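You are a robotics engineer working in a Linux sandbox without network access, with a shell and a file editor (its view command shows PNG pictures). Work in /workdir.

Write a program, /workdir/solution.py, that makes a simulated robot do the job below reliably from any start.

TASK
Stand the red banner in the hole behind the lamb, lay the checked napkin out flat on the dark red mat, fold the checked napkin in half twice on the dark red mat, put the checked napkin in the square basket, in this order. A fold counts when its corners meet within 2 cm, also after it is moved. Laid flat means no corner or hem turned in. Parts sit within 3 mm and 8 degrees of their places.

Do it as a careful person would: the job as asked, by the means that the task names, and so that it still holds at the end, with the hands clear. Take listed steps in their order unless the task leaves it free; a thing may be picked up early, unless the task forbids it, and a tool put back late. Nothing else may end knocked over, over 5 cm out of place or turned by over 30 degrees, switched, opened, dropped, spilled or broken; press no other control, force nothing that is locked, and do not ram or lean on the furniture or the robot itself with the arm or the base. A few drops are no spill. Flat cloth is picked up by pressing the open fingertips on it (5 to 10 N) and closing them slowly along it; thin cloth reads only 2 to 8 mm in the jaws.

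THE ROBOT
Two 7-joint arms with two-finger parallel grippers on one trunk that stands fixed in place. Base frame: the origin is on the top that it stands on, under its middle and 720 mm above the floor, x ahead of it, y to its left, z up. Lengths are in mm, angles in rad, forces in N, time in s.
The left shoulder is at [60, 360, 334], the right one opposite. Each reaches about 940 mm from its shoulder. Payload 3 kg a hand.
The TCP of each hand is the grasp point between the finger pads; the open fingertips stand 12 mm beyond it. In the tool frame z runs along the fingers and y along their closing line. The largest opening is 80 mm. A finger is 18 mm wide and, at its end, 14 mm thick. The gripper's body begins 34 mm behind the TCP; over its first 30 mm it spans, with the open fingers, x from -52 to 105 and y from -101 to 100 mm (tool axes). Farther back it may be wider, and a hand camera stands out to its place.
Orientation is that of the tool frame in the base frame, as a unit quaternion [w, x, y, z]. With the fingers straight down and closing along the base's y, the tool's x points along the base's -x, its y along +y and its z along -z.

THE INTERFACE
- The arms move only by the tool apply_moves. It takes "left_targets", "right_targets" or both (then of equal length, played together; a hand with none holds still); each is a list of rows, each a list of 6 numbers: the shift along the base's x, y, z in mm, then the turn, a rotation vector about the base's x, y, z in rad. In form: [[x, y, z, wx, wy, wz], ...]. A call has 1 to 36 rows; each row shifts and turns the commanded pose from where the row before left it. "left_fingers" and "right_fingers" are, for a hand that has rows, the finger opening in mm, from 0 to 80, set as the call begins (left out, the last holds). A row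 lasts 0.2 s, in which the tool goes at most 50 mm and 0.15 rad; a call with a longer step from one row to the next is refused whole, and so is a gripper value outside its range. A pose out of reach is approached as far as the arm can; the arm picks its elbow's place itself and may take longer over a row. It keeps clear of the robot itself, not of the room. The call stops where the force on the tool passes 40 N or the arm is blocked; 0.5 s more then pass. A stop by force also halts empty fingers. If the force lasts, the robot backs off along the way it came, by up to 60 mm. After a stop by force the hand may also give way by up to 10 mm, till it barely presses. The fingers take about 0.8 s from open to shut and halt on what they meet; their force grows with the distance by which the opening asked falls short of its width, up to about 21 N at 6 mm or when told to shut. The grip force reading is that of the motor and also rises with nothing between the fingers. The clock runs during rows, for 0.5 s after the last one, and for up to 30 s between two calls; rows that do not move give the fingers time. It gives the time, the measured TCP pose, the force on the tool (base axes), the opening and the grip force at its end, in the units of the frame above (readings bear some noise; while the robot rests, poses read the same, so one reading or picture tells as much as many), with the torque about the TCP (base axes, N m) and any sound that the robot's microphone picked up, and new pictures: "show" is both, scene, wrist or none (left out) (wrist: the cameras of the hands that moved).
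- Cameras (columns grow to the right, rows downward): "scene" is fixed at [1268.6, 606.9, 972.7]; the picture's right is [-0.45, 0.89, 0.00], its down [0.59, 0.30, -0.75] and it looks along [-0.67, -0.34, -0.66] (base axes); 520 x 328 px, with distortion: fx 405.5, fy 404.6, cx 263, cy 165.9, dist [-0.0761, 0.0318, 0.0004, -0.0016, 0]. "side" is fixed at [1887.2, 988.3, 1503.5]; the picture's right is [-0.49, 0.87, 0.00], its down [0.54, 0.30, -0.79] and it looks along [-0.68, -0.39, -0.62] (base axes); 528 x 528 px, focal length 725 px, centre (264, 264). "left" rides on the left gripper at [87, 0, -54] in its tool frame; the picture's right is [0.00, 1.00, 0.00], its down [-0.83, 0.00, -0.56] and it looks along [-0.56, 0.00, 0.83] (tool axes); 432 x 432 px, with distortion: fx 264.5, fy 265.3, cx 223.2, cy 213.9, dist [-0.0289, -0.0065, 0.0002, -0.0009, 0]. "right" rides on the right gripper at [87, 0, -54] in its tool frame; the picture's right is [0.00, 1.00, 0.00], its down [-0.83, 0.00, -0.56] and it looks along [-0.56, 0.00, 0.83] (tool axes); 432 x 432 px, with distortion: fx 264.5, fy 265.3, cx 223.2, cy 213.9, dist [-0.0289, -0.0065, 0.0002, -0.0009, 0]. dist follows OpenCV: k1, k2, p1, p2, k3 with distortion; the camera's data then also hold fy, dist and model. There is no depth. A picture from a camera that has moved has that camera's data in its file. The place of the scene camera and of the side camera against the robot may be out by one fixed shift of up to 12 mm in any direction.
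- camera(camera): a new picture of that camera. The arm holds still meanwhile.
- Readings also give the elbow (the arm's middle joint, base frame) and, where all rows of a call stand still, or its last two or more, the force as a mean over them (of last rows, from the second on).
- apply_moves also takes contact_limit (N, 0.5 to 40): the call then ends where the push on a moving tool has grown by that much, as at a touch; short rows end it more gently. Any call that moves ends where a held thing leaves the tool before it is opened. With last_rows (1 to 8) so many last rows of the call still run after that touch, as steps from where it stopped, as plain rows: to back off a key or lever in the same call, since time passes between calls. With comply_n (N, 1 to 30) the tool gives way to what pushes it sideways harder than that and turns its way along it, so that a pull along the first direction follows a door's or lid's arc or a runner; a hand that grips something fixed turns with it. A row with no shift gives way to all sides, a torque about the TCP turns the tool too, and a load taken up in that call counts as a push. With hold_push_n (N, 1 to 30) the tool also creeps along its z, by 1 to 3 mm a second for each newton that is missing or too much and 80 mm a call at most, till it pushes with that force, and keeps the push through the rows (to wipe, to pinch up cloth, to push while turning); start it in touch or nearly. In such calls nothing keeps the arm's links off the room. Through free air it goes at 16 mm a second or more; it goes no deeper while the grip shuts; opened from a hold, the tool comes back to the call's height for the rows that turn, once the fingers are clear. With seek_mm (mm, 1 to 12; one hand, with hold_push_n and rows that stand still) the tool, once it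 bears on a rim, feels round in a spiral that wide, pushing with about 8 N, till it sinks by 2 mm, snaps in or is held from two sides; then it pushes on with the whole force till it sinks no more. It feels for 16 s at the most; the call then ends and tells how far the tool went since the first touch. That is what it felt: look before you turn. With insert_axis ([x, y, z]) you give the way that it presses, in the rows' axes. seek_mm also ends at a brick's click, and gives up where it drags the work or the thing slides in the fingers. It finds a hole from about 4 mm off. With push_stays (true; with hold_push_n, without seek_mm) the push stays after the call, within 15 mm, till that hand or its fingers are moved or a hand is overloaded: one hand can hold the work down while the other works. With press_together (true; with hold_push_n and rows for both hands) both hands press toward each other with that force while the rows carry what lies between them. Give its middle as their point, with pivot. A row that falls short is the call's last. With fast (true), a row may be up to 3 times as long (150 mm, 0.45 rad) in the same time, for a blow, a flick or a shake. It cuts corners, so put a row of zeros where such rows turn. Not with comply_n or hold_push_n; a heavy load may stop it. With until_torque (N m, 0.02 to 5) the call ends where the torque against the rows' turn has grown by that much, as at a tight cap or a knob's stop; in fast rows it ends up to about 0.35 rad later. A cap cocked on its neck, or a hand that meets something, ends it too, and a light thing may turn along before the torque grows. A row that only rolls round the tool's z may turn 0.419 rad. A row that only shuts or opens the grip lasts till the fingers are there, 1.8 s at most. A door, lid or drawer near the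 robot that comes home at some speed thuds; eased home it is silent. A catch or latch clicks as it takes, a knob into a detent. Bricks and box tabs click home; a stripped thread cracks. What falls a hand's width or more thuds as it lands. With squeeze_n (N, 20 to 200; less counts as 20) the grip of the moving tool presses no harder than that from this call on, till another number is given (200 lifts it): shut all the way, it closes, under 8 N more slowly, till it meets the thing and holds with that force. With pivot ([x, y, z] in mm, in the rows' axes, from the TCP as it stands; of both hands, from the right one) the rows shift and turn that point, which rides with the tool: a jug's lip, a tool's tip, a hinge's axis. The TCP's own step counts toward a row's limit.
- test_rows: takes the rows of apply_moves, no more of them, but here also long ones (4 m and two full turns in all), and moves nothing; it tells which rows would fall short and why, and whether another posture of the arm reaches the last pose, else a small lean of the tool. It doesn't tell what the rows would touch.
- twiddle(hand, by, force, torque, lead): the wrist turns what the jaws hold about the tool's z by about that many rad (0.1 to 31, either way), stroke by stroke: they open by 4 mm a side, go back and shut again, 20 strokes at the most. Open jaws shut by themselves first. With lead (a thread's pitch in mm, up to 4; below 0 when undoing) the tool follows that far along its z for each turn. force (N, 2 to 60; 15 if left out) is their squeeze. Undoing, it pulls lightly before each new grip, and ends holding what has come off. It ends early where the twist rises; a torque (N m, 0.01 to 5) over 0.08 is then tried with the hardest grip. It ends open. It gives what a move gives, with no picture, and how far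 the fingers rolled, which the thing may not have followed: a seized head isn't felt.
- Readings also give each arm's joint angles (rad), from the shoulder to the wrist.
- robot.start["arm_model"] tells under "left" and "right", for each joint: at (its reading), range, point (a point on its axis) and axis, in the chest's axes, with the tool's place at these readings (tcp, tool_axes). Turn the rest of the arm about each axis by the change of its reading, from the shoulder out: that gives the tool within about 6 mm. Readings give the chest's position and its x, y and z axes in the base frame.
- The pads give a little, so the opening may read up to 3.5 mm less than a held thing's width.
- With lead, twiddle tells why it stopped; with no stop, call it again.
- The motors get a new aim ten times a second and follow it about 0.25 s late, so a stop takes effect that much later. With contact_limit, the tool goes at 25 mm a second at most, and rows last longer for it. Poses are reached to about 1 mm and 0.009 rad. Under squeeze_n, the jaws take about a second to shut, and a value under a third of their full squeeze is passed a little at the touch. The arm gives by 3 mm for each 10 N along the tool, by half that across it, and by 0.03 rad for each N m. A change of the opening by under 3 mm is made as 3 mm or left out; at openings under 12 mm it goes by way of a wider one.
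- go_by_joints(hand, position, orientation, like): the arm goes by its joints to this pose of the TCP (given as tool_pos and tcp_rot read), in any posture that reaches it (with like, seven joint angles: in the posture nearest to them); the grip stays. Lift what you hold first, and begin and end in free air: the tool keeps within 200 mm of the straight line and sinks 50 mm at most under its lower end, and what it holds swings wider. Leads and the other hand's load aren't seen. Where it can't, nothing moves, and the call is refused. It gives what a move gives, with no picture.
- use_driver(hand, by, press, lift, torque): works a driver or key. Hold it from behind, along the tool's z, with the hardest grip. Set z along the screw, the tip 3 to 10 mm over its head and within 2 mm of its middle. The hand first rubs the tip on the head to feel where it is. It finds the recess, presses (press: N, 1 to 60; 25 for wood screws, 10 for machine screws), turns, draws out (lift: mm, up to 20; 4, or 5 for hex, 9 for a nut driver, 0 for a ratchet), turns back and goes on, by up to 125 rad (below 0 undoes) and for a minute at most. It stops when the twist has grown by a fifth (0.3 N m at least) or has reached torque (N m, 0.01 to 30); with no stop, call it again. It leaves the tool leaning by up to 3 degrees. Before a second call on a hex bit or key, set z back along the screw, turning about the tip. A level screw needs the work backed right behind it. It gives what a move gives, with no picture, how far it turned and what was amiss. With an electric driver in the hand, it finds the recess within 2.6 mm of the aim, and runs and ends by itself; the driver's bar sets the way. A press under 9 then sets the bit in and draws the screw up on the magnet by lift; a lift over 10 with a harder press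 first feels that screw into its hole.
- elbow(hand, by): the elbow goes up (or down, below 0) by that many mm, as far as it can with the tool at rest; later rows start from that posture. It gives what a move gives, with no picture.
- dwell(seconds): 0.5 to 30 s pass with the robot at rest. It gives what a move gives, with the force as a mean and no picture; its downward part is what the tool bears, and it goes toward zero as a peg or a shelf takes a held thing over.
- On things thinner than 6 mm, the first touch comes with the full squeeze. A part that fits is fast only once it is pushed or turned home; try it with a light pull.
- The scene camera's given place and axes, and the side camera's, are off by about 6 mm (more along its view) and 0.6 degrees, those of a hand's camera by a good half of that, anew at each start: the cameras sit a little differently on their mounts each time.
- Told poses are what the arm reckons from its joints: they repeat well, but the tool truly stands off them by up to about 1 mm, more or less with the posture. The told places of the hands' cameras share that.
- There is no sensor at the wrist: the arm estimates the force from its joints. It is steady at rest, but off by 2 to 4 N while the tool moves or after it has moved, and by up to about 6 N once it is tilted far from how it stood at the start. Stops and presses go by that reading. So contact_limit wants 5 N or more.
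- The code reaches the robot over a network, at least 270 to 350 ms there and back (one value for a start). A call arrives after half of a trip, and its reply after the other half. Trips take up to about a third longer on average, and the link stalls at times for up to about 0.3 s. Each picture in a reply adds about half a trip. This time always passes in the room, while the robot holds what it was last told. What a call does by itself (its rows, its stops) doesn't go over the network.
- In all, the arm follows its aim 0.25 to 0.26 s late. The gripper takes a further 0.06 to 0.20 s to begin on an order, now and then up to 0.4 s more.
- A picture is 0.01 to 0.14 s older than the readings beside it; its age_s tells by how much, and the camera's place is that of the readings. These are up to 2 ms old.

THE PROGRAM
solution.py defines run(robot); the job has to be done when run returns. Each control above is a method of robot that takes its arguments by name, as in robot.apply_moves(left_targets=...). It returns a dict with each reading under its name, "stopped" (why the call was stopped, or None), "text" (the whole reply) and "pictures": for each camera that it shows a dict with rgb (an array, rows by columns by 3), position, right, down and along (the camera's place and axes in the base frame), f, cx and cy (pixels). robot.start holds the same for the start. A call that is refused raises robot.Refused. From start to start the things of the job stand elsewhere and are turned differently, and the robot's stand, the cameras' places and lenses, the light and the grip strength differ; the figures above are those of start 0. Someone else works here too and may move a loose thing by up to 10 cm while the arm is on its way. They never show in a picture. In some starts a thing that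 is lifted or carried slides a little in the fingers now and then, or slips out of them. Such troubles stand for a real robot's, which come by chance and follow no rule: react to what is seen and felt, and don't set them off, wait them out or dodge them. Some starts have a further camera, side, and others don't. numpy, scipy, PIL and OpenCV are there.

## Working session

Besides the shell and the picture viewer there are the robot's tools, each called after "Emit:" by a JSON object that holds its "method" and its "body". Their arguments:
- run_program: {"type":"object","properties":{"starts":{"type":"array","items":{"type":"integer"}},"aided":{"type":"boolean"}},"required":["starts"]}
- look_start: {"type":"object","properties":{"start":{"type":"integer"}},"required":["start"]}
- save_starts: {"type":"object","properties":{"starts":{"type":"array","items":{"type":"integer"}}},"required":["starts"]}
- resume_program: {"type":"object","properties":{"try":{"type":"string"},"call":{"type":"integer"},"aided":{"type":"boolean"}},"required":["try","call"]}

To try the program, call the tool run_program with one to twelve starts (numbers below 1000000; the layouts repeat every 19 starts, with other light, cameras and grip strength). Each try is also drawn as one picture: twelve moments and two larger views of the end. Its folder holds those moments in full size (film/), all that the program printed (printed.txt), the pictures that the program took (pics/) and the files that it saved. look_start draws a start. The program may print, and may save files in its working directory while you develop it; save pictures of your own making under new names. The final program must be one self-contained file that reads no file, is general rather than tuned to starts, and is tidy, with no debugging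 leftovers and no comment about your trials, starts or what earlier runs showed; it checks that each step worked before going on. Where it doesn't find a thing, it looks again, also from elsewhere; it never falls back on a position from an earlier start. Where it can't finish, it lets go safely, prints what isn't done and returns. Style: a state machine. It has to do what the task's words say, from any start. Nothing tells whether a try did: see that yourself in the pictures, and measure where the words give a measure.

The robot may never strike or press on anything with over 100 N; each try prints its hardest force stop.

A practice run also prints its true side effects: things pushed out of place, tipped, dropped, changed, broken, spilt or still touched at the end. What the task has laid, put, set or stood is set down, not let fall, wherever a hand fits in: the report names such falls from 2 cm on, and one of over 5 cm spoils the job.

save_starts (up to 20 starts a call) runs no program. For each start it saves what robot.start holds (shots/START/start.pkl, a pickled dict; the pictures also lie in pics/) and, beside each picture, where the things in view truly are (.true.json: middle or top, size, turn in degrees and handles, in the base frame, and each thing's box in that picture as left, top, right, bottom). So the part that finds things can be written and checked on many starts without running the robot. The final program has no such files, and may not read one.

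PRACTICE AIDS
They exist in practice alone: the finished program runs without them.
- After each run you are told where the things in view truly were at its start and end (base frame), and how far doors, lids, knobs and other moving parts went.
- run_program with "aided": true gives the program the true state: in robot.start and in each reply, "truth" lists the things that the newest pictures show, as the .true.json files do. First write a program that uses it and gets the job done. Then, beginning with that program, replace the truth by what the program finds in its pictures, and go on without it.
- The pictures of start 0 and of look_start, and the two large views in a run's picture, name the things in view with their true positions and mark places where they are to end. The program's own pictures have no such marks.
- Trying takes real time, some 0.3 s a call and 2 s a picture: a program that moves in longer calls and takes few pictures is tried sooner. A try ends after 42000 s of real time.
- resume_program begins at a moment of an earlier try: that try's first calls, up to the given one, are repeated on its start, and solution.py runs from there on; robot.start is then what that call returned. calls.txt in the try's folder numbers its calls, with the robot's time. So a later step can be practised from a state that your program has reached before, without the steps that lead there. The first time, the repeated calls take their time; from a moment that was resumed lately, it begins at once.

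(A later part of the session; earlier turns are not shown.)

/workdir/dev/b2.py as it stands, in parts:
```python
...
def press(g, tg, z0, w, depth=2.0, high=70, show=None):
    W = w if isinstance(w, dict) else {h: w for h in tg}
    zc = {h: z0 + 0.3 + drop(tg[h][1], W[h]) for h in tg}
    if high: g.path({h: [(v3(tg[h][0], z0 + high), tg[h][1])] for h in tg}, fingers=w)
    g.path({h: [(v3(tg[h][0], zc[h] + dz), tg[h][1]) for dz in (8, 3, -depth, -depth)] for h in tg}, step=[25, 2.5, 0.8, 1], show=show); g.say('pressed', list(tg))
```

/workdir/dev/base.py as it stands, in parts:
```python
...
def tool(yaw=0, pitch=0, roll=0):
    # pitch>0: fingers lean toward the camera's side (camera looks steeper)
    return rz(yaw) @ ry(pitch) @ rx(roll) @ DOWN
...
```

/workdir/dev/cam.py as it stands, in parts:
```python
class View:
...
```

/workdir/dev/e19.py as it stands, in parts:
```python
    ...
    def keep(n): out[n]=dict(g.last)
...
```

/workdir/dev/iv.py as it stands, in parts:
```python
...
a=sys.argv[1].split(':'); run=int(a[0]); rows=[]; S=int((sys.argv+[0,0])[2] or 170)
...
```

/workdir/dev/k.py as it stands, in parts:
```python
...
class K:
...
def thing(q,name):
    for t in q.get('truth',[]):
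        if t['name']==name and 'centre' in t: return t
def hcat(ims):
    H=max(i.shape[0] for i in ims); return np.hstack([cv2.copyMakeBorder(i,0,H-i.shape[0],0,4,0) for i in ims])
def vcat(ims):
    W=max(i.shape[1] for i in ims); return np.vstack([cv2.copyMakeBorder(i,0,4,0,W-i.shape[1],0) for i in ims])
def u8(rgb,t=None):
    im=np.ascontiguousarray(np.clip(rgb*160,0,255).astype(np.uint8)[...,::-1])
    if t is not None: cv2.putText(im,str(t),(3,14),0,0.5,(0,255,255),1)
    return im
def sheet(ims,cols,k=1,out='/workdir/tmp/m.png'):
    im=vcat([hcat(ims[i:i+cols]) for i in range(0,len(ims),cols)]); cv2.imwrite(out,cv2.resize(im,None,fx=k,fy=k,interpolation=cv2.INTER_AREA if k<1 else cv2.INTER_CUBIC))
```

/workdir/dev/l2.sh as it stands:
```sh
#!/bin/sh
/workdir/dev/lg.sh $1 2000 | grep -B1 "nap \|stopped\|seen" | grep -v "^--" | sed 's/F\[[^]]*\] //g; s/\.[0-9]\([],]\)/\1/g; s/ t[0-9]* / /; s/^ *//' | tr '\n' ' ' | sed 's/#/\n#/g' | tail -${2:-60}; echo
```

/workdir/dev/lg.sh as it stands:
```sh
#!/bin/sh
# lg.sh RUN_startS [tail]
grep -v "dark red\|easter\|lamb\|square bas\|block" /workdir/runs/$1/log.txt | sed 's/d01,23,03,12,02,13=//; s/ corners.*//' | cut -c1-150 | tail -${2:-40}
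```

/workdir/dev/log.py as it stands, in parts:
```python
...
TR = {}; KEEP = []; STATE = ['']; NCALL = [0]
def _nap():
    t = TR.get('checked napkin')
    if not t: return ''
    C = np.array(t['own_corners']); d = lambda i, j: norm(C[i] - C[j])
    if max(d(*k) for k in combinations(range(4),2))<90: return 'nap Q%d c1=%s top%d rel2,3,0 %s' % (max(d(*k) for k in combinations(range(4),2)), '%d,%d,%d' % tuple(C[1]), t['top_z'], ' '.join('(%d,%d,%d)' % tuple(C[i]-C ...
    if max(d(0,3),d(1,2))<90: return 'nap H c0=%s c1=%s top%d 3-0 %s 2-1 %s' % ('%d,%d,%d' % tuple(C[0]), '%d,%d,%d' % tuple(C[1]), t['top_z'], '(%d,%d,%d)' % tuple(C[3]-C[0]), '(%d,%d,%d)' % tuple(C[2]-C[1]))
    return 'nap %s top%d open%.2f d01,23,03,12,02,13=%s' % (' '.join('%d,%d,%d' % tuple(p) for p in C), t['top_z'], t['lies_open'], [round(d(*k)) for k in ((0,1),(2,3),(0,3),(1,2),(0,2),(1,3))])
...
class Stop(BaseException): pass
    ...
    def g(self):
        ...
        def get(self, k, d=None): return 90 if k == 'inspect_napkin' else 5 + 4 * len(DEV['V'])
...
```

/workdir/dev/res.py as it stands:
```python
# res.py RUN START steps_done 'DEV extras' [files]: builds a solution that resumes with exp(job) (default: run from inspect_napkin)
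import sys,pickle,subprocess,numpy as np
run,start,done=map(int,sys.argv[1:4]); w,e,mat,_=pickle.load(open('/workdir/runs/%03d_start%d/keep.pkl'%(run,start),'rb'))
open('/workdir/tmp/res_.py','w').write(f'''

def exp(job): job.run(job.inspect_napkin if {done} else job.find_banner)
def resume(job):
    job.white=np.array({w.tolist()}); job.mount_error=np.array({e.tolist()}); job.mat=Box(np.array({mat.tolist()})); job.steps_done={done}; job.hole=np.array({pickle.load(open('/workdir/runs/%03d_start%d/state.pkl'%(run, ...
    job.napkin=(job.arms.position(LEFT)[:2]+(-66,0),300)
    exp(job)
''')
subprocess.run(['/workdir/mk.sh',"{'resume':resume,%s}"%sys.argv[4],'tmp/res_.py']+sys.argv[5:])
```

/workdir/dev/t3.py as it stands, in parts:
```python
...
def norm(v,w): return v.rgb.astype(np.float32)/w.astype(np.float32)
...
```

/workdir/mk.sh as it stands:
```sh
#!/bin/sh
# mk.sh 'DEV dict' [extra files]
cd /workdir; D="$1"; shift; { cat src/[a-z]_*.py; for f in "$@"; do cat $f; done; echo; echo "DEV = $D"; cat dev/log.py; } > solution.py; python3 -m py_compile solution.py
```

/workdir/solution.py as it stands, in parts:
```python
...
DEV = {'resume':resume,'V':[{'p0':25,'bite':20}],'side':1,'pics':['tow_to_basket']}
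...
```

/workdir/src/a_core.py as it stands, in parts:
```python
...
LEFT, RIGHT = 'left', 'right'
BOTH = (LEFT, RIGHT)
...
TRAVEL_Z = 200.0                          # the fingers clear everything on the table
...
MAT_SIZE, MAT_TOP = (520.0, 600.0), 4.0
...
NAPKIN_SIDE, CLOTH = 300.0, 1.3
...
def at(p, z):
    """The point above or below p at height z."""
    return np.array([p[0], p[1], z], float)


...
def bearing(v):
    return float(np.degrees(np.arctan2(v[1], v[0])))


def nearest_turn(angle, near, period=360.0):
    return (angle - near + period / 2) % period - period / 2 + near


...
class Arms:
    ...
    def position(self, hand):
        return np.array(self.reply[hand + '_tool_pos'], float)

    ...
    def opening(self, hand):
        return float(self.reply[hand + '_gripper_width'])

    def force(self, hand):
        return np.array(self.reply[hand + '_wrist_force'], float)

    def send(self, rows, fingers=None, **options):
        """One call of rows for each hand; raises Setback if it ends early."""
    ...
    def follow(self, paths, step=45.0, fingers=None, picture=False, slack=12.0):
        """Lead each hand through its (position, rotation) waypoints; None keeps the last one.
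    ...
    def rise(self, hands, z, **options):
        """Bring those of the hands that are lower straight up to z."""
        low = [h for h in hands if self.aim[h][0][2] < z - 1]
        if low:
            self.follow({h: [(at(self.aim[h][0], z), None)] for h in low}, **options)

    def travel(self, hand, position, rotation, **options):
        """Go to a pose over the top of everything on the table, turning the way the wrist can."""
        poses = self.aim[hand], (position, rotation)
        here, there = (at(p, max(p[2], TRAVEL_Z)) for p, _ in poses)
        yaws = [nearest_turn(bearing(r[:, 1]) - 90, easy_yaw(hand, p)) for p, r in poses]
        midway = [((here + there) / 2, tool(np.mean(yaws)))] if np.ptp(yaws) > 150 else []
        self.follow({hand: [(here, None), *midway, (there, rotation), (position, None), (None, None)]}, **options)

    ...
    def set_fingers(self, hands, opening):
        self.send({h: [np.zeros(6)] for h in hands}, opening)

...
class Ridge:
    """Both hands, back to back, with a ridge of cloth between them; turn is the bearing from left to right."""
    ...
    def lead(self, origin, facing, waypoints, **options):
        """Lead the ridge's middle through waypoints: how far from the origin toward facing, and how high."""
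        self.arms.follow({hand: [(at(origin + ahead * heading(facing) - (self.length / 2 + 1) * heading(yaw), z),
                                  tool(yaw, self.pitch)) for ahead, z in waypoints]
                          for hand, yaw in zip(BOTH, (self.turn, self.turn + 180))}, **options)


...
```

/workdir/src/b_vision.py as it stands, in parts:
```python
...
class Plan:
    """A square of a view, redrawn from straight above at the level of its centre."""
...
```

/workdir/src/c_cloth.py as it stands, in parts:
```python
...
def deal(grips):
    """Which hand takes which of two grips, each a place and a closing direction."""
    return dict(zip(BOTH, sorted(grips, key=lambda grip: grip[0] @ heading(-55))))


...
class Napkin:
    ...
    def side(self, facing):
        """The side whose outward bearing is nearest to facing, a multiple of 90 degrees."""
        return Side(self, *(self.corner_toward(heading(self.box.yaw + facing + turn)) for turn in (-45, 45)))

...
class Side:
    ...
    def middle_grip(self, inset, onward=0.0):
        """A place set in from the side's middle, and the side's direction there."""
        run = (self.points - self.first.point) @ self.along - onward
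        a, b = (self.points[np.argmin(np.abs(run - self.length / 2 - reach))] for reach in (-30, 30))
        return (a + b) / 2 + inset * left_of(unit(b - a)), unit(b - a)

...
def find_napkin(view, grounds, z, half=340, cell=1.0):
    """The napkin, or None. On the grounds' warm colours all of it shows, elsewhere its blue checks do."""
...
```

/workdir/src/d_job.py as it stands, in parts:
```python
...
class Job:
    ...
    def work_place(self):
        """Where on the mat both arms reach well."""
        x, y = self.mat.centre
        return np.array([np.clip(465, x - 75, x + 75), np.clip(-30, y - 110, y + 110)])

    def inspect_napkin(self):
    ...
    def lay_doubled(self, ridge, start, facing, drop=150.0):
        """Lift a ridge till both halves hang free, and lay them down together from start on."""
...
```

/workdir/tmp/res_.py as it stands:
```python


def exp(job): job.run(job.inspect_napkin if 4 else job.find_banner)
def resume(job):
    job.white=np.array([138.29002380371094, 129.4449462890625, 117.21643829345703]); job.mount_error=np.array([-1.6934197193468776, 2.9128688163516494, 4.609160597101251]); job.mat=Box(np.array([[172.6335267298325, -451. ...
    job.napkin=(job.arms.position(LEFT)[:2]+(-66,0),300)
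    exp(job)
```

Emit:
{"method": "resume_program", "body": {"try": "075_start129", "call": 79, "aided": true}}

```text
start 129: the program ran to its end; ended at 621 s after 115 calls; force stops 0; side effects: none; picture: runs/077_start129/film.png
truly, at the start (base frame, mm): plaster lamb middle [286.0, 211.0, 40.0], turned -159.0 degrees; easter banner middle [460.0, 209.0, 73.0], turned -105.0 degrees; checked napkin middle [599.0, 322.0, 11.0], its own corners [[504.0, 440.0, 1.0], [507.0, 224.0, 1.0], [690.0, 192.0, 1.0], [683.0, 427.0, 1.0]], 48% lying open; dark red mat top [432.0, -155.0, 4.0], turned -90.0 degrees; square basket top [361.0, 413.0, 5.0], turned -90.0 degrees; square basket middle [361.0, 413.0, 15.0], turned -90.0 degrees; white egg middle [546.0, 742.0, 71.0], turned 0.0 degrees; dye bowl middle [290.0, 750.0, 80.0], turned 0.0 degrees; banner block middle [467.0, 235.0, 12.0], turned -105.0 degrees; white egg middle [494.0, 794.0, 71.0], turned 0.0 degrees; dark red mat middle [432.0, -155.0, 2.0], turned -90.0 degrees; boiled egg tray middle [520.0, 820.0, 50.0], turned 90.0 degrees
truly, at the end (base frame, mm): plaster lamb middle [286.0, 211.0, 40.0], turned -159.0 degrees; easter banner middle [352.0, 216.0, 71.0], turned -24.0 degrees; checked napkin middle [589.0, -97.0, 9.0], its own corners [[533.0, -3.0, 15.0], [687.0, 62.0, 5.0], [615.0, -23.0, 12.0], [497.0, -205.0, 13.0]], 56% lying open; dark red mat top [432.0, -155.0, 4.0], turned -90.0 degrees; square basket top [361.0, 413.0, 5.0], turned -90.0 degrees; small t-shirt middle [369.0, -584.0, 52.0], its own corners (two of the hem, then the upper outer ends) [[479.0, -559.0, 55.0], [476.0, -634.0, 49.0], [397.0, -651.0, 51.0], [400.0, -521.0, 52.0]],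 the middle of its top edge [480.0, -582.0, 51.0], 29% lying open; folded t-shirt middle [376.0, -582.0, 31.0], turned -89.0 degrees; folded t-shirt middle [387.0, -589.0, 10.0], turned -91.0 degrees; dark red mat middle [432.0, -155.0, 2.0], turned -90.0 degrees; banner block middle [467.0, 235.0, 12.0], turned -105.0 degrees
check_basket: the left hand fell short of its aim
shake_out_napkin: no corner of the napkin can be reached
shake_out_napkin: no corner of the napkin can be reached
shake_out_napkin: no corner of the napkin can be reached
shake_out_napkin: the left hand fell short of its aim
spread_napkin: the left hand holds no cloth
Giving up: shake_out_napkin does not succeed.
Not done: lay the napkin out flat on the mat.
Not done: fold the napkin in half.
Not done: fold the napkin in half again.
Not done: put the napkin in the basket.
[0.26/16] tow_ [0.28] shak [0.28] shak [0.28] shak [0.28] shak [0.20/32,36] shak [0.20] shak [0.25] shak [0.50] shak [0.41] shak [0.57] spre [0.56] t=621 real 1070
```

```bash
cd /workdir; dev/l2.sh 076_start129; dev/l2.sh 077_start129; cd dev; cat > tw.py <<'E'
# tw.py RUN...: left wrist pictures of the last calls
from k import *
ims=[]; I=(-10,-6,-5,-3,-1)
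for r in sys.argv[1:]:
    fs=sorted(glob.glob('/workdir/runs/%03d_*/pics/*_left.png'%int(r)))
    for i in I:
        im=cv2.imread(fs[i]); im=im[150:410,90:350] if i<-3 else im[70:330,90:350] if i==-3 else im[20:280,90:350]
        ims.append(cv2.resize(np.clip(im*1.3,0,255).astype(np.uint8),(260,260),interpolation=cv2.INTER_AREA))
sheet(ims,5)
E
python3 tw.py 76 77
```

```text
#1 l [566, -44, 212] w79.9  nap Q15 c1=454,26,19 top30 rel2,3,0 (-10,3,-12) (-3,-4,-13) (3,5,-14) seen share 0.255 box [162. 154.] sides [(156, 10, 99), (155, 5, 90), (152, 2, 89), (143, 8, 90)] 
#7 l [458, 13, 16] w2.9  nap Q25 c1=453,19,34 top41 rel2,3,0 (-3,2,-19) (1,-1,-25) (2,-2,-18) 
#8 l [458, 13, 25] w2.9  nap Q25 c1=452,19,44 top51 rel2,3,0 (-3,3,-19) (1,-1,-25) (3,-2,-19) 
#9 l [634, 304, 26] w2.6  nap Q25 c1=633,312,44 top50 rel2,3,0 (3,6,-19) (3,-1,-25) (3,-3,-19) 
#10 l [549, 508, 25] w2.6  nap Q24 c1=542,512,43 top49 rel2,3,0 (-1,4,-18) (3,1,-24) (5,0,-18) 
#11 l [309, 383, 30] w2.6  nap Q24 c1=304,378,49 top54 rel2,3,0 (-4,0,-18) (-1,2,-24) (0,3,-19) 
#12 l [297, 378, 20] w2.6  nap Q25 c1=292,373,40 top45 rel2,3,0 (-4,-1,-19) (-1,1,-25) (0,2,-19) 
#13 l [298, 378, 20] w44.0  nap Q19 c1=287,368,29 top35 rel2,3,0 (2,-2,-14) (5,3,-19) (1,7,-13) 
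#14 l [359, 411, 140] w44.0  nap Q21 c1=286,368,29 top34 rel2,3,0 (1,-2,-14) (6,3,-20) (2,6,-13) 
#21 l [414, 409, 211] w79.9  seen share 0.233 box [152. 155.] sides [(149, 11, 92), (146, 6, 102), (153, 8, 95), (137, 18, 70)] 
#31 l [625, -59, 327] w80.1  nap H c0=521,-118,16 c1=519,-221,5 top51 3-0 (0,-49,-5) 2-1 (-6,57,0) 
#32 l [557, -138, 212] w80.1  seen share 0.195 box [154. 154.] sides [(99, 4, 89), (130, 8, 105), (151, 26, 20), (155, 13, 107)] 
#43 l [627, -58, 328] w80.1  nap 502,-189,12 575,-70,16 637,44,5 516,-9,5 top32 open0.42 [140, 132, 181, 130, 269, 86] seen share 0.390 box [175. 321.] sides [(286, 24, 121), (182, 55, 122), (245, 13, 82), (43, 5, 113)] 
#53 l [627, -58, 327] w80.1  nap 615,92,15 565,-22,5 499,-211,16 694,-92,1 top30 open0.44 [125, 229, 201, 200, 324, 147] seen share 0.404 box [166. 354.] sides [(342, 114, 151), (5, 4, 72), (356, 40, 59), (33, 4, 118)] 
#63 l [626, -59, 327] w80.1  nap 549,-174,22 671,-71,12 540,89,17 708,-105,18 top33 open0.47 [160, 257, 173, 207, 263, 51] seen share 0.433 box [229. 276.] sides [(254, 19, 91), (59, 5, 31), (298, 16, 125), (227, 22, 117)] 
#74 l [626, -58, 327] w79.6  nap 755,-70,-102 597,-38,13 481,-257,17 578,-65,24 top33 open0.41 [198, 215, 217, 248, 352, 35] 
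#75 l [596, -102, 288] w79.6  seen share 0.342 box [172. 290.] sides [(283, 63, 149), (132, 10, 100), (258, 21, 98), (61, 4, 54)] 
#85 l [626, -59, 327] w80.1  nap 631,-18,15 755,-21,-51 637,-39,6 512,-236,5 top38 open0.41 [141, 233, 249, 132, 24, 329] 
#86 l [618, -79, 284] w80.1  seen share 0.347 box [187. 278.] sides [(278, 76, 162), (145, 8, 102), (220, 22, 109), (54, 9, 61)] 
#97 l [626, -70, 223] w80.1  nap 638,-22,15 755,-36,-61 648,-46,7 512,-236,5 top38 open0.38 [140, 234, 249, 127, 27, 322] seen share 0.333 box [173. 276.] sides [(274, 76, 155), (132, 4, 101), (226, 17, 110), (54, 9, 61)] 
#111 l [624, -73, 214] w80.1  nap Q78 c1=625,-45,9 top55 rel2,3,0 (-52,52,-4) (-73,19,20) (-30,55,-4) 
#112 l [626, -63, 211] w80.1  seen share 0.233 box [148. 175.] sides [(149, 13, 81), (123, 25, 141), (96, 5, 123), (150, 28, 133)] 
#123 l [627, -59, 327] w80.1  nap 564,-119,24 580,-168,7 595,-27,12 551,-42,20 top43 open0.33 [54, 47, 78, 142, 98, 130] seen share 0.326 box [177. 228.] sides [(216, 17, 111), (87, 4, 86), (190, 31, 88), (170, 18, 117)] 

#1 l [566, -44, 212] w79.9  nap Q15 c1=454,26,19 top30 rel2,3,0 (-10,3,-12) (-3,-4,-13) (3,5,-14) seen share 0.255 box [162. 154.] sides [(156, 10, 99), (155, 5, 90), (152, 2, 88), (142, 8, 91)] 
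#7 l [455, 15, 18] w2.2  nap Q8 c1=447,24,12 top34 rel2,3,0 (-2,2,-7) (4,-4,-6) (3,-4,-7) 
#8 l [455, 15, 25] w2.2  nap Q8 c1=447,24,19 top34 rel2,3,0 (-2,2,-7) (4,-3,-6) (3,-4,-7) 
#9 l [635, 304, 25] w2.2  nap Q15 c1=637,316,19 top33 rel2,3,0 (1,3,-7) (0,-6,-7) (-2,-7,-14) 
#10 l [550, 508, 25] w2.2  nap Q17 c1=542,517,20 top32 rel2,3,0 (-2,1,-8) (5,-5,-7) (8,-3,-15) 
#11 l [309, 384, 30] w2.2  nap 473,517,1 299,379,24 302,381,12 343,405,6 top70 open0.25 [223, 48, 172, 13, 219, 54] 
#12 l [297, 378, 20] w2.2  nap 472,520,1 288,373,14 288,373,5 340,407,6 top71 open0.27 [236, 62, 174, 9, 236, 63] 
#13 l [297, 378, 19] w44.0  nap 472,520,1 286,375,9 287,374,6 341,407,6 top70 open0.28 [236, 63, 173, 3, 236, 64] 
#21 l [458, 405, 218] w80.1  seen share 0.262 box [239. 151.] sides [(92, 4, 166), (243, 28, 74), (155, 7, 37), (123, 21, 137)] 
#25 l [461, 402, 229] w80.1  seen share 0.260 box [240. 149.] sides [(97, 6, 162), (242, 27, 79), (155, 6, 36), (118, 17, 134)] 
#29 l [460, 402, 230] w80.1  seen share 0.261 box [240. 150.] sides [(97, 6, 163), (242, 27, 78), (154, 6, 36), (119, 17, 135)] 
#33 l [460, 402, 230] w80.1  seen share 0.260 box [239. 150.] sides [(92, 4, 165), (243, 28, 75), (154, 7, 37), (124, 19, 135)] 
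#43 l [625, -58, 327] w79.6  nap 517,-123,5 566,-165,12 598,-170,12 592,-205,11 top54 open0.20 [65, 36, 111, 32, 94, 48] 
#44 l [554, -140, 212] w79.6  seen share 0.196 box [145. 152.] sides [(119, 4, 97), (117, 6, 130), (149, 19, 61), (119, 16, 141)] 
#58 l [572, -127, 210] w80.1  nap H c0=563,-54,5 c1=547,-61,5 top62 3-0 (67,-15,0) 2-1 (6,-79,0) seen share 0.203 box [145. 164.] sides [(153, 36, 111), (110, 21, 154), (131, 10, 66), (89, 6, 107)] 
#69 l [626, -59, 327] w79.6  nap 556,-117,8 549,-171,4 555,-277,6 574,-42,15 top44 open0.25 [55, 236, 77, 106, 160, 132] 
#70 l [548, -147, 233] w79.6  seen share 0.241 box [136. 242.] sides [(231, 13, 89), (129, 9, 103), (220, 32, 72), (32, 7, 103)] 
#80 l [626, -58, 327] w80.1  nap 589,-50,15 640,65,5 608,-22,11 504,-195,5 top41 open0.50 [126, 202, 168, 93, 34, 293] seen share 0.480 box [282. 214.] sides [(153, 3, 108), (184, 3, 86), (228, 27, 112), (269, 14, 118)] 
#91 l [627, -59, 327] w80.1  nap 605,-127,23 504,-219,15 679,-42,26 581,74,5 top35 open0.41 [137, 153, 203, 249, 113, 303] seen share 0.387 box [167. 299.] sides [(246, 11, 114), (173, 20, 137), (313, 47, 73), (53, 3, 45)] 
#101 l [627, -58, 327] w80.1  nap 524,-5,15 666,80,5 608,-17,12 499,-212,5 top35 open0.57 [166, 224, 209, 113, 85, 336] seen share 0.541 box [283. 242.] sides [(151, 5, 105), (222, 8, 89), (247, 19, 92), (283, 15, 113)] 
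#114 l [629, -67, 255] w79.9  nap 533,-3,15 687,62,5 615,-23,12 497,-205,13 top28 open0.56 [167, 217, 205, 112, 84, 328] seen share 0.527 box [280. 242.] sides [(126, 4, 117), (224, 14, 131), (243, 28, 89), (271, 14, 140)] 
```

View /workdir/tmp/m.png

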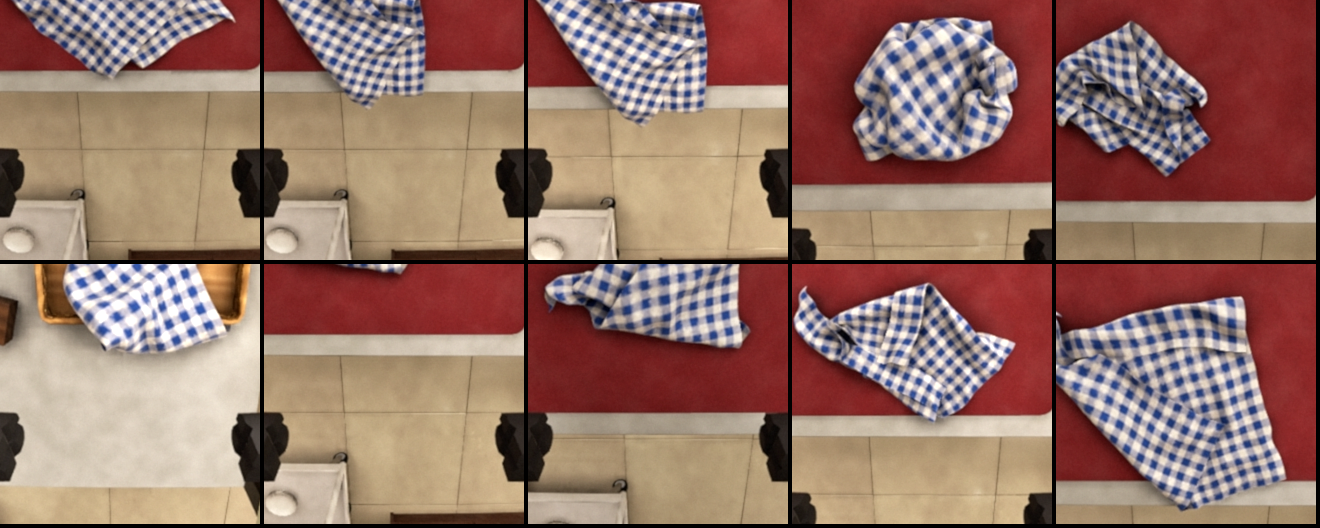

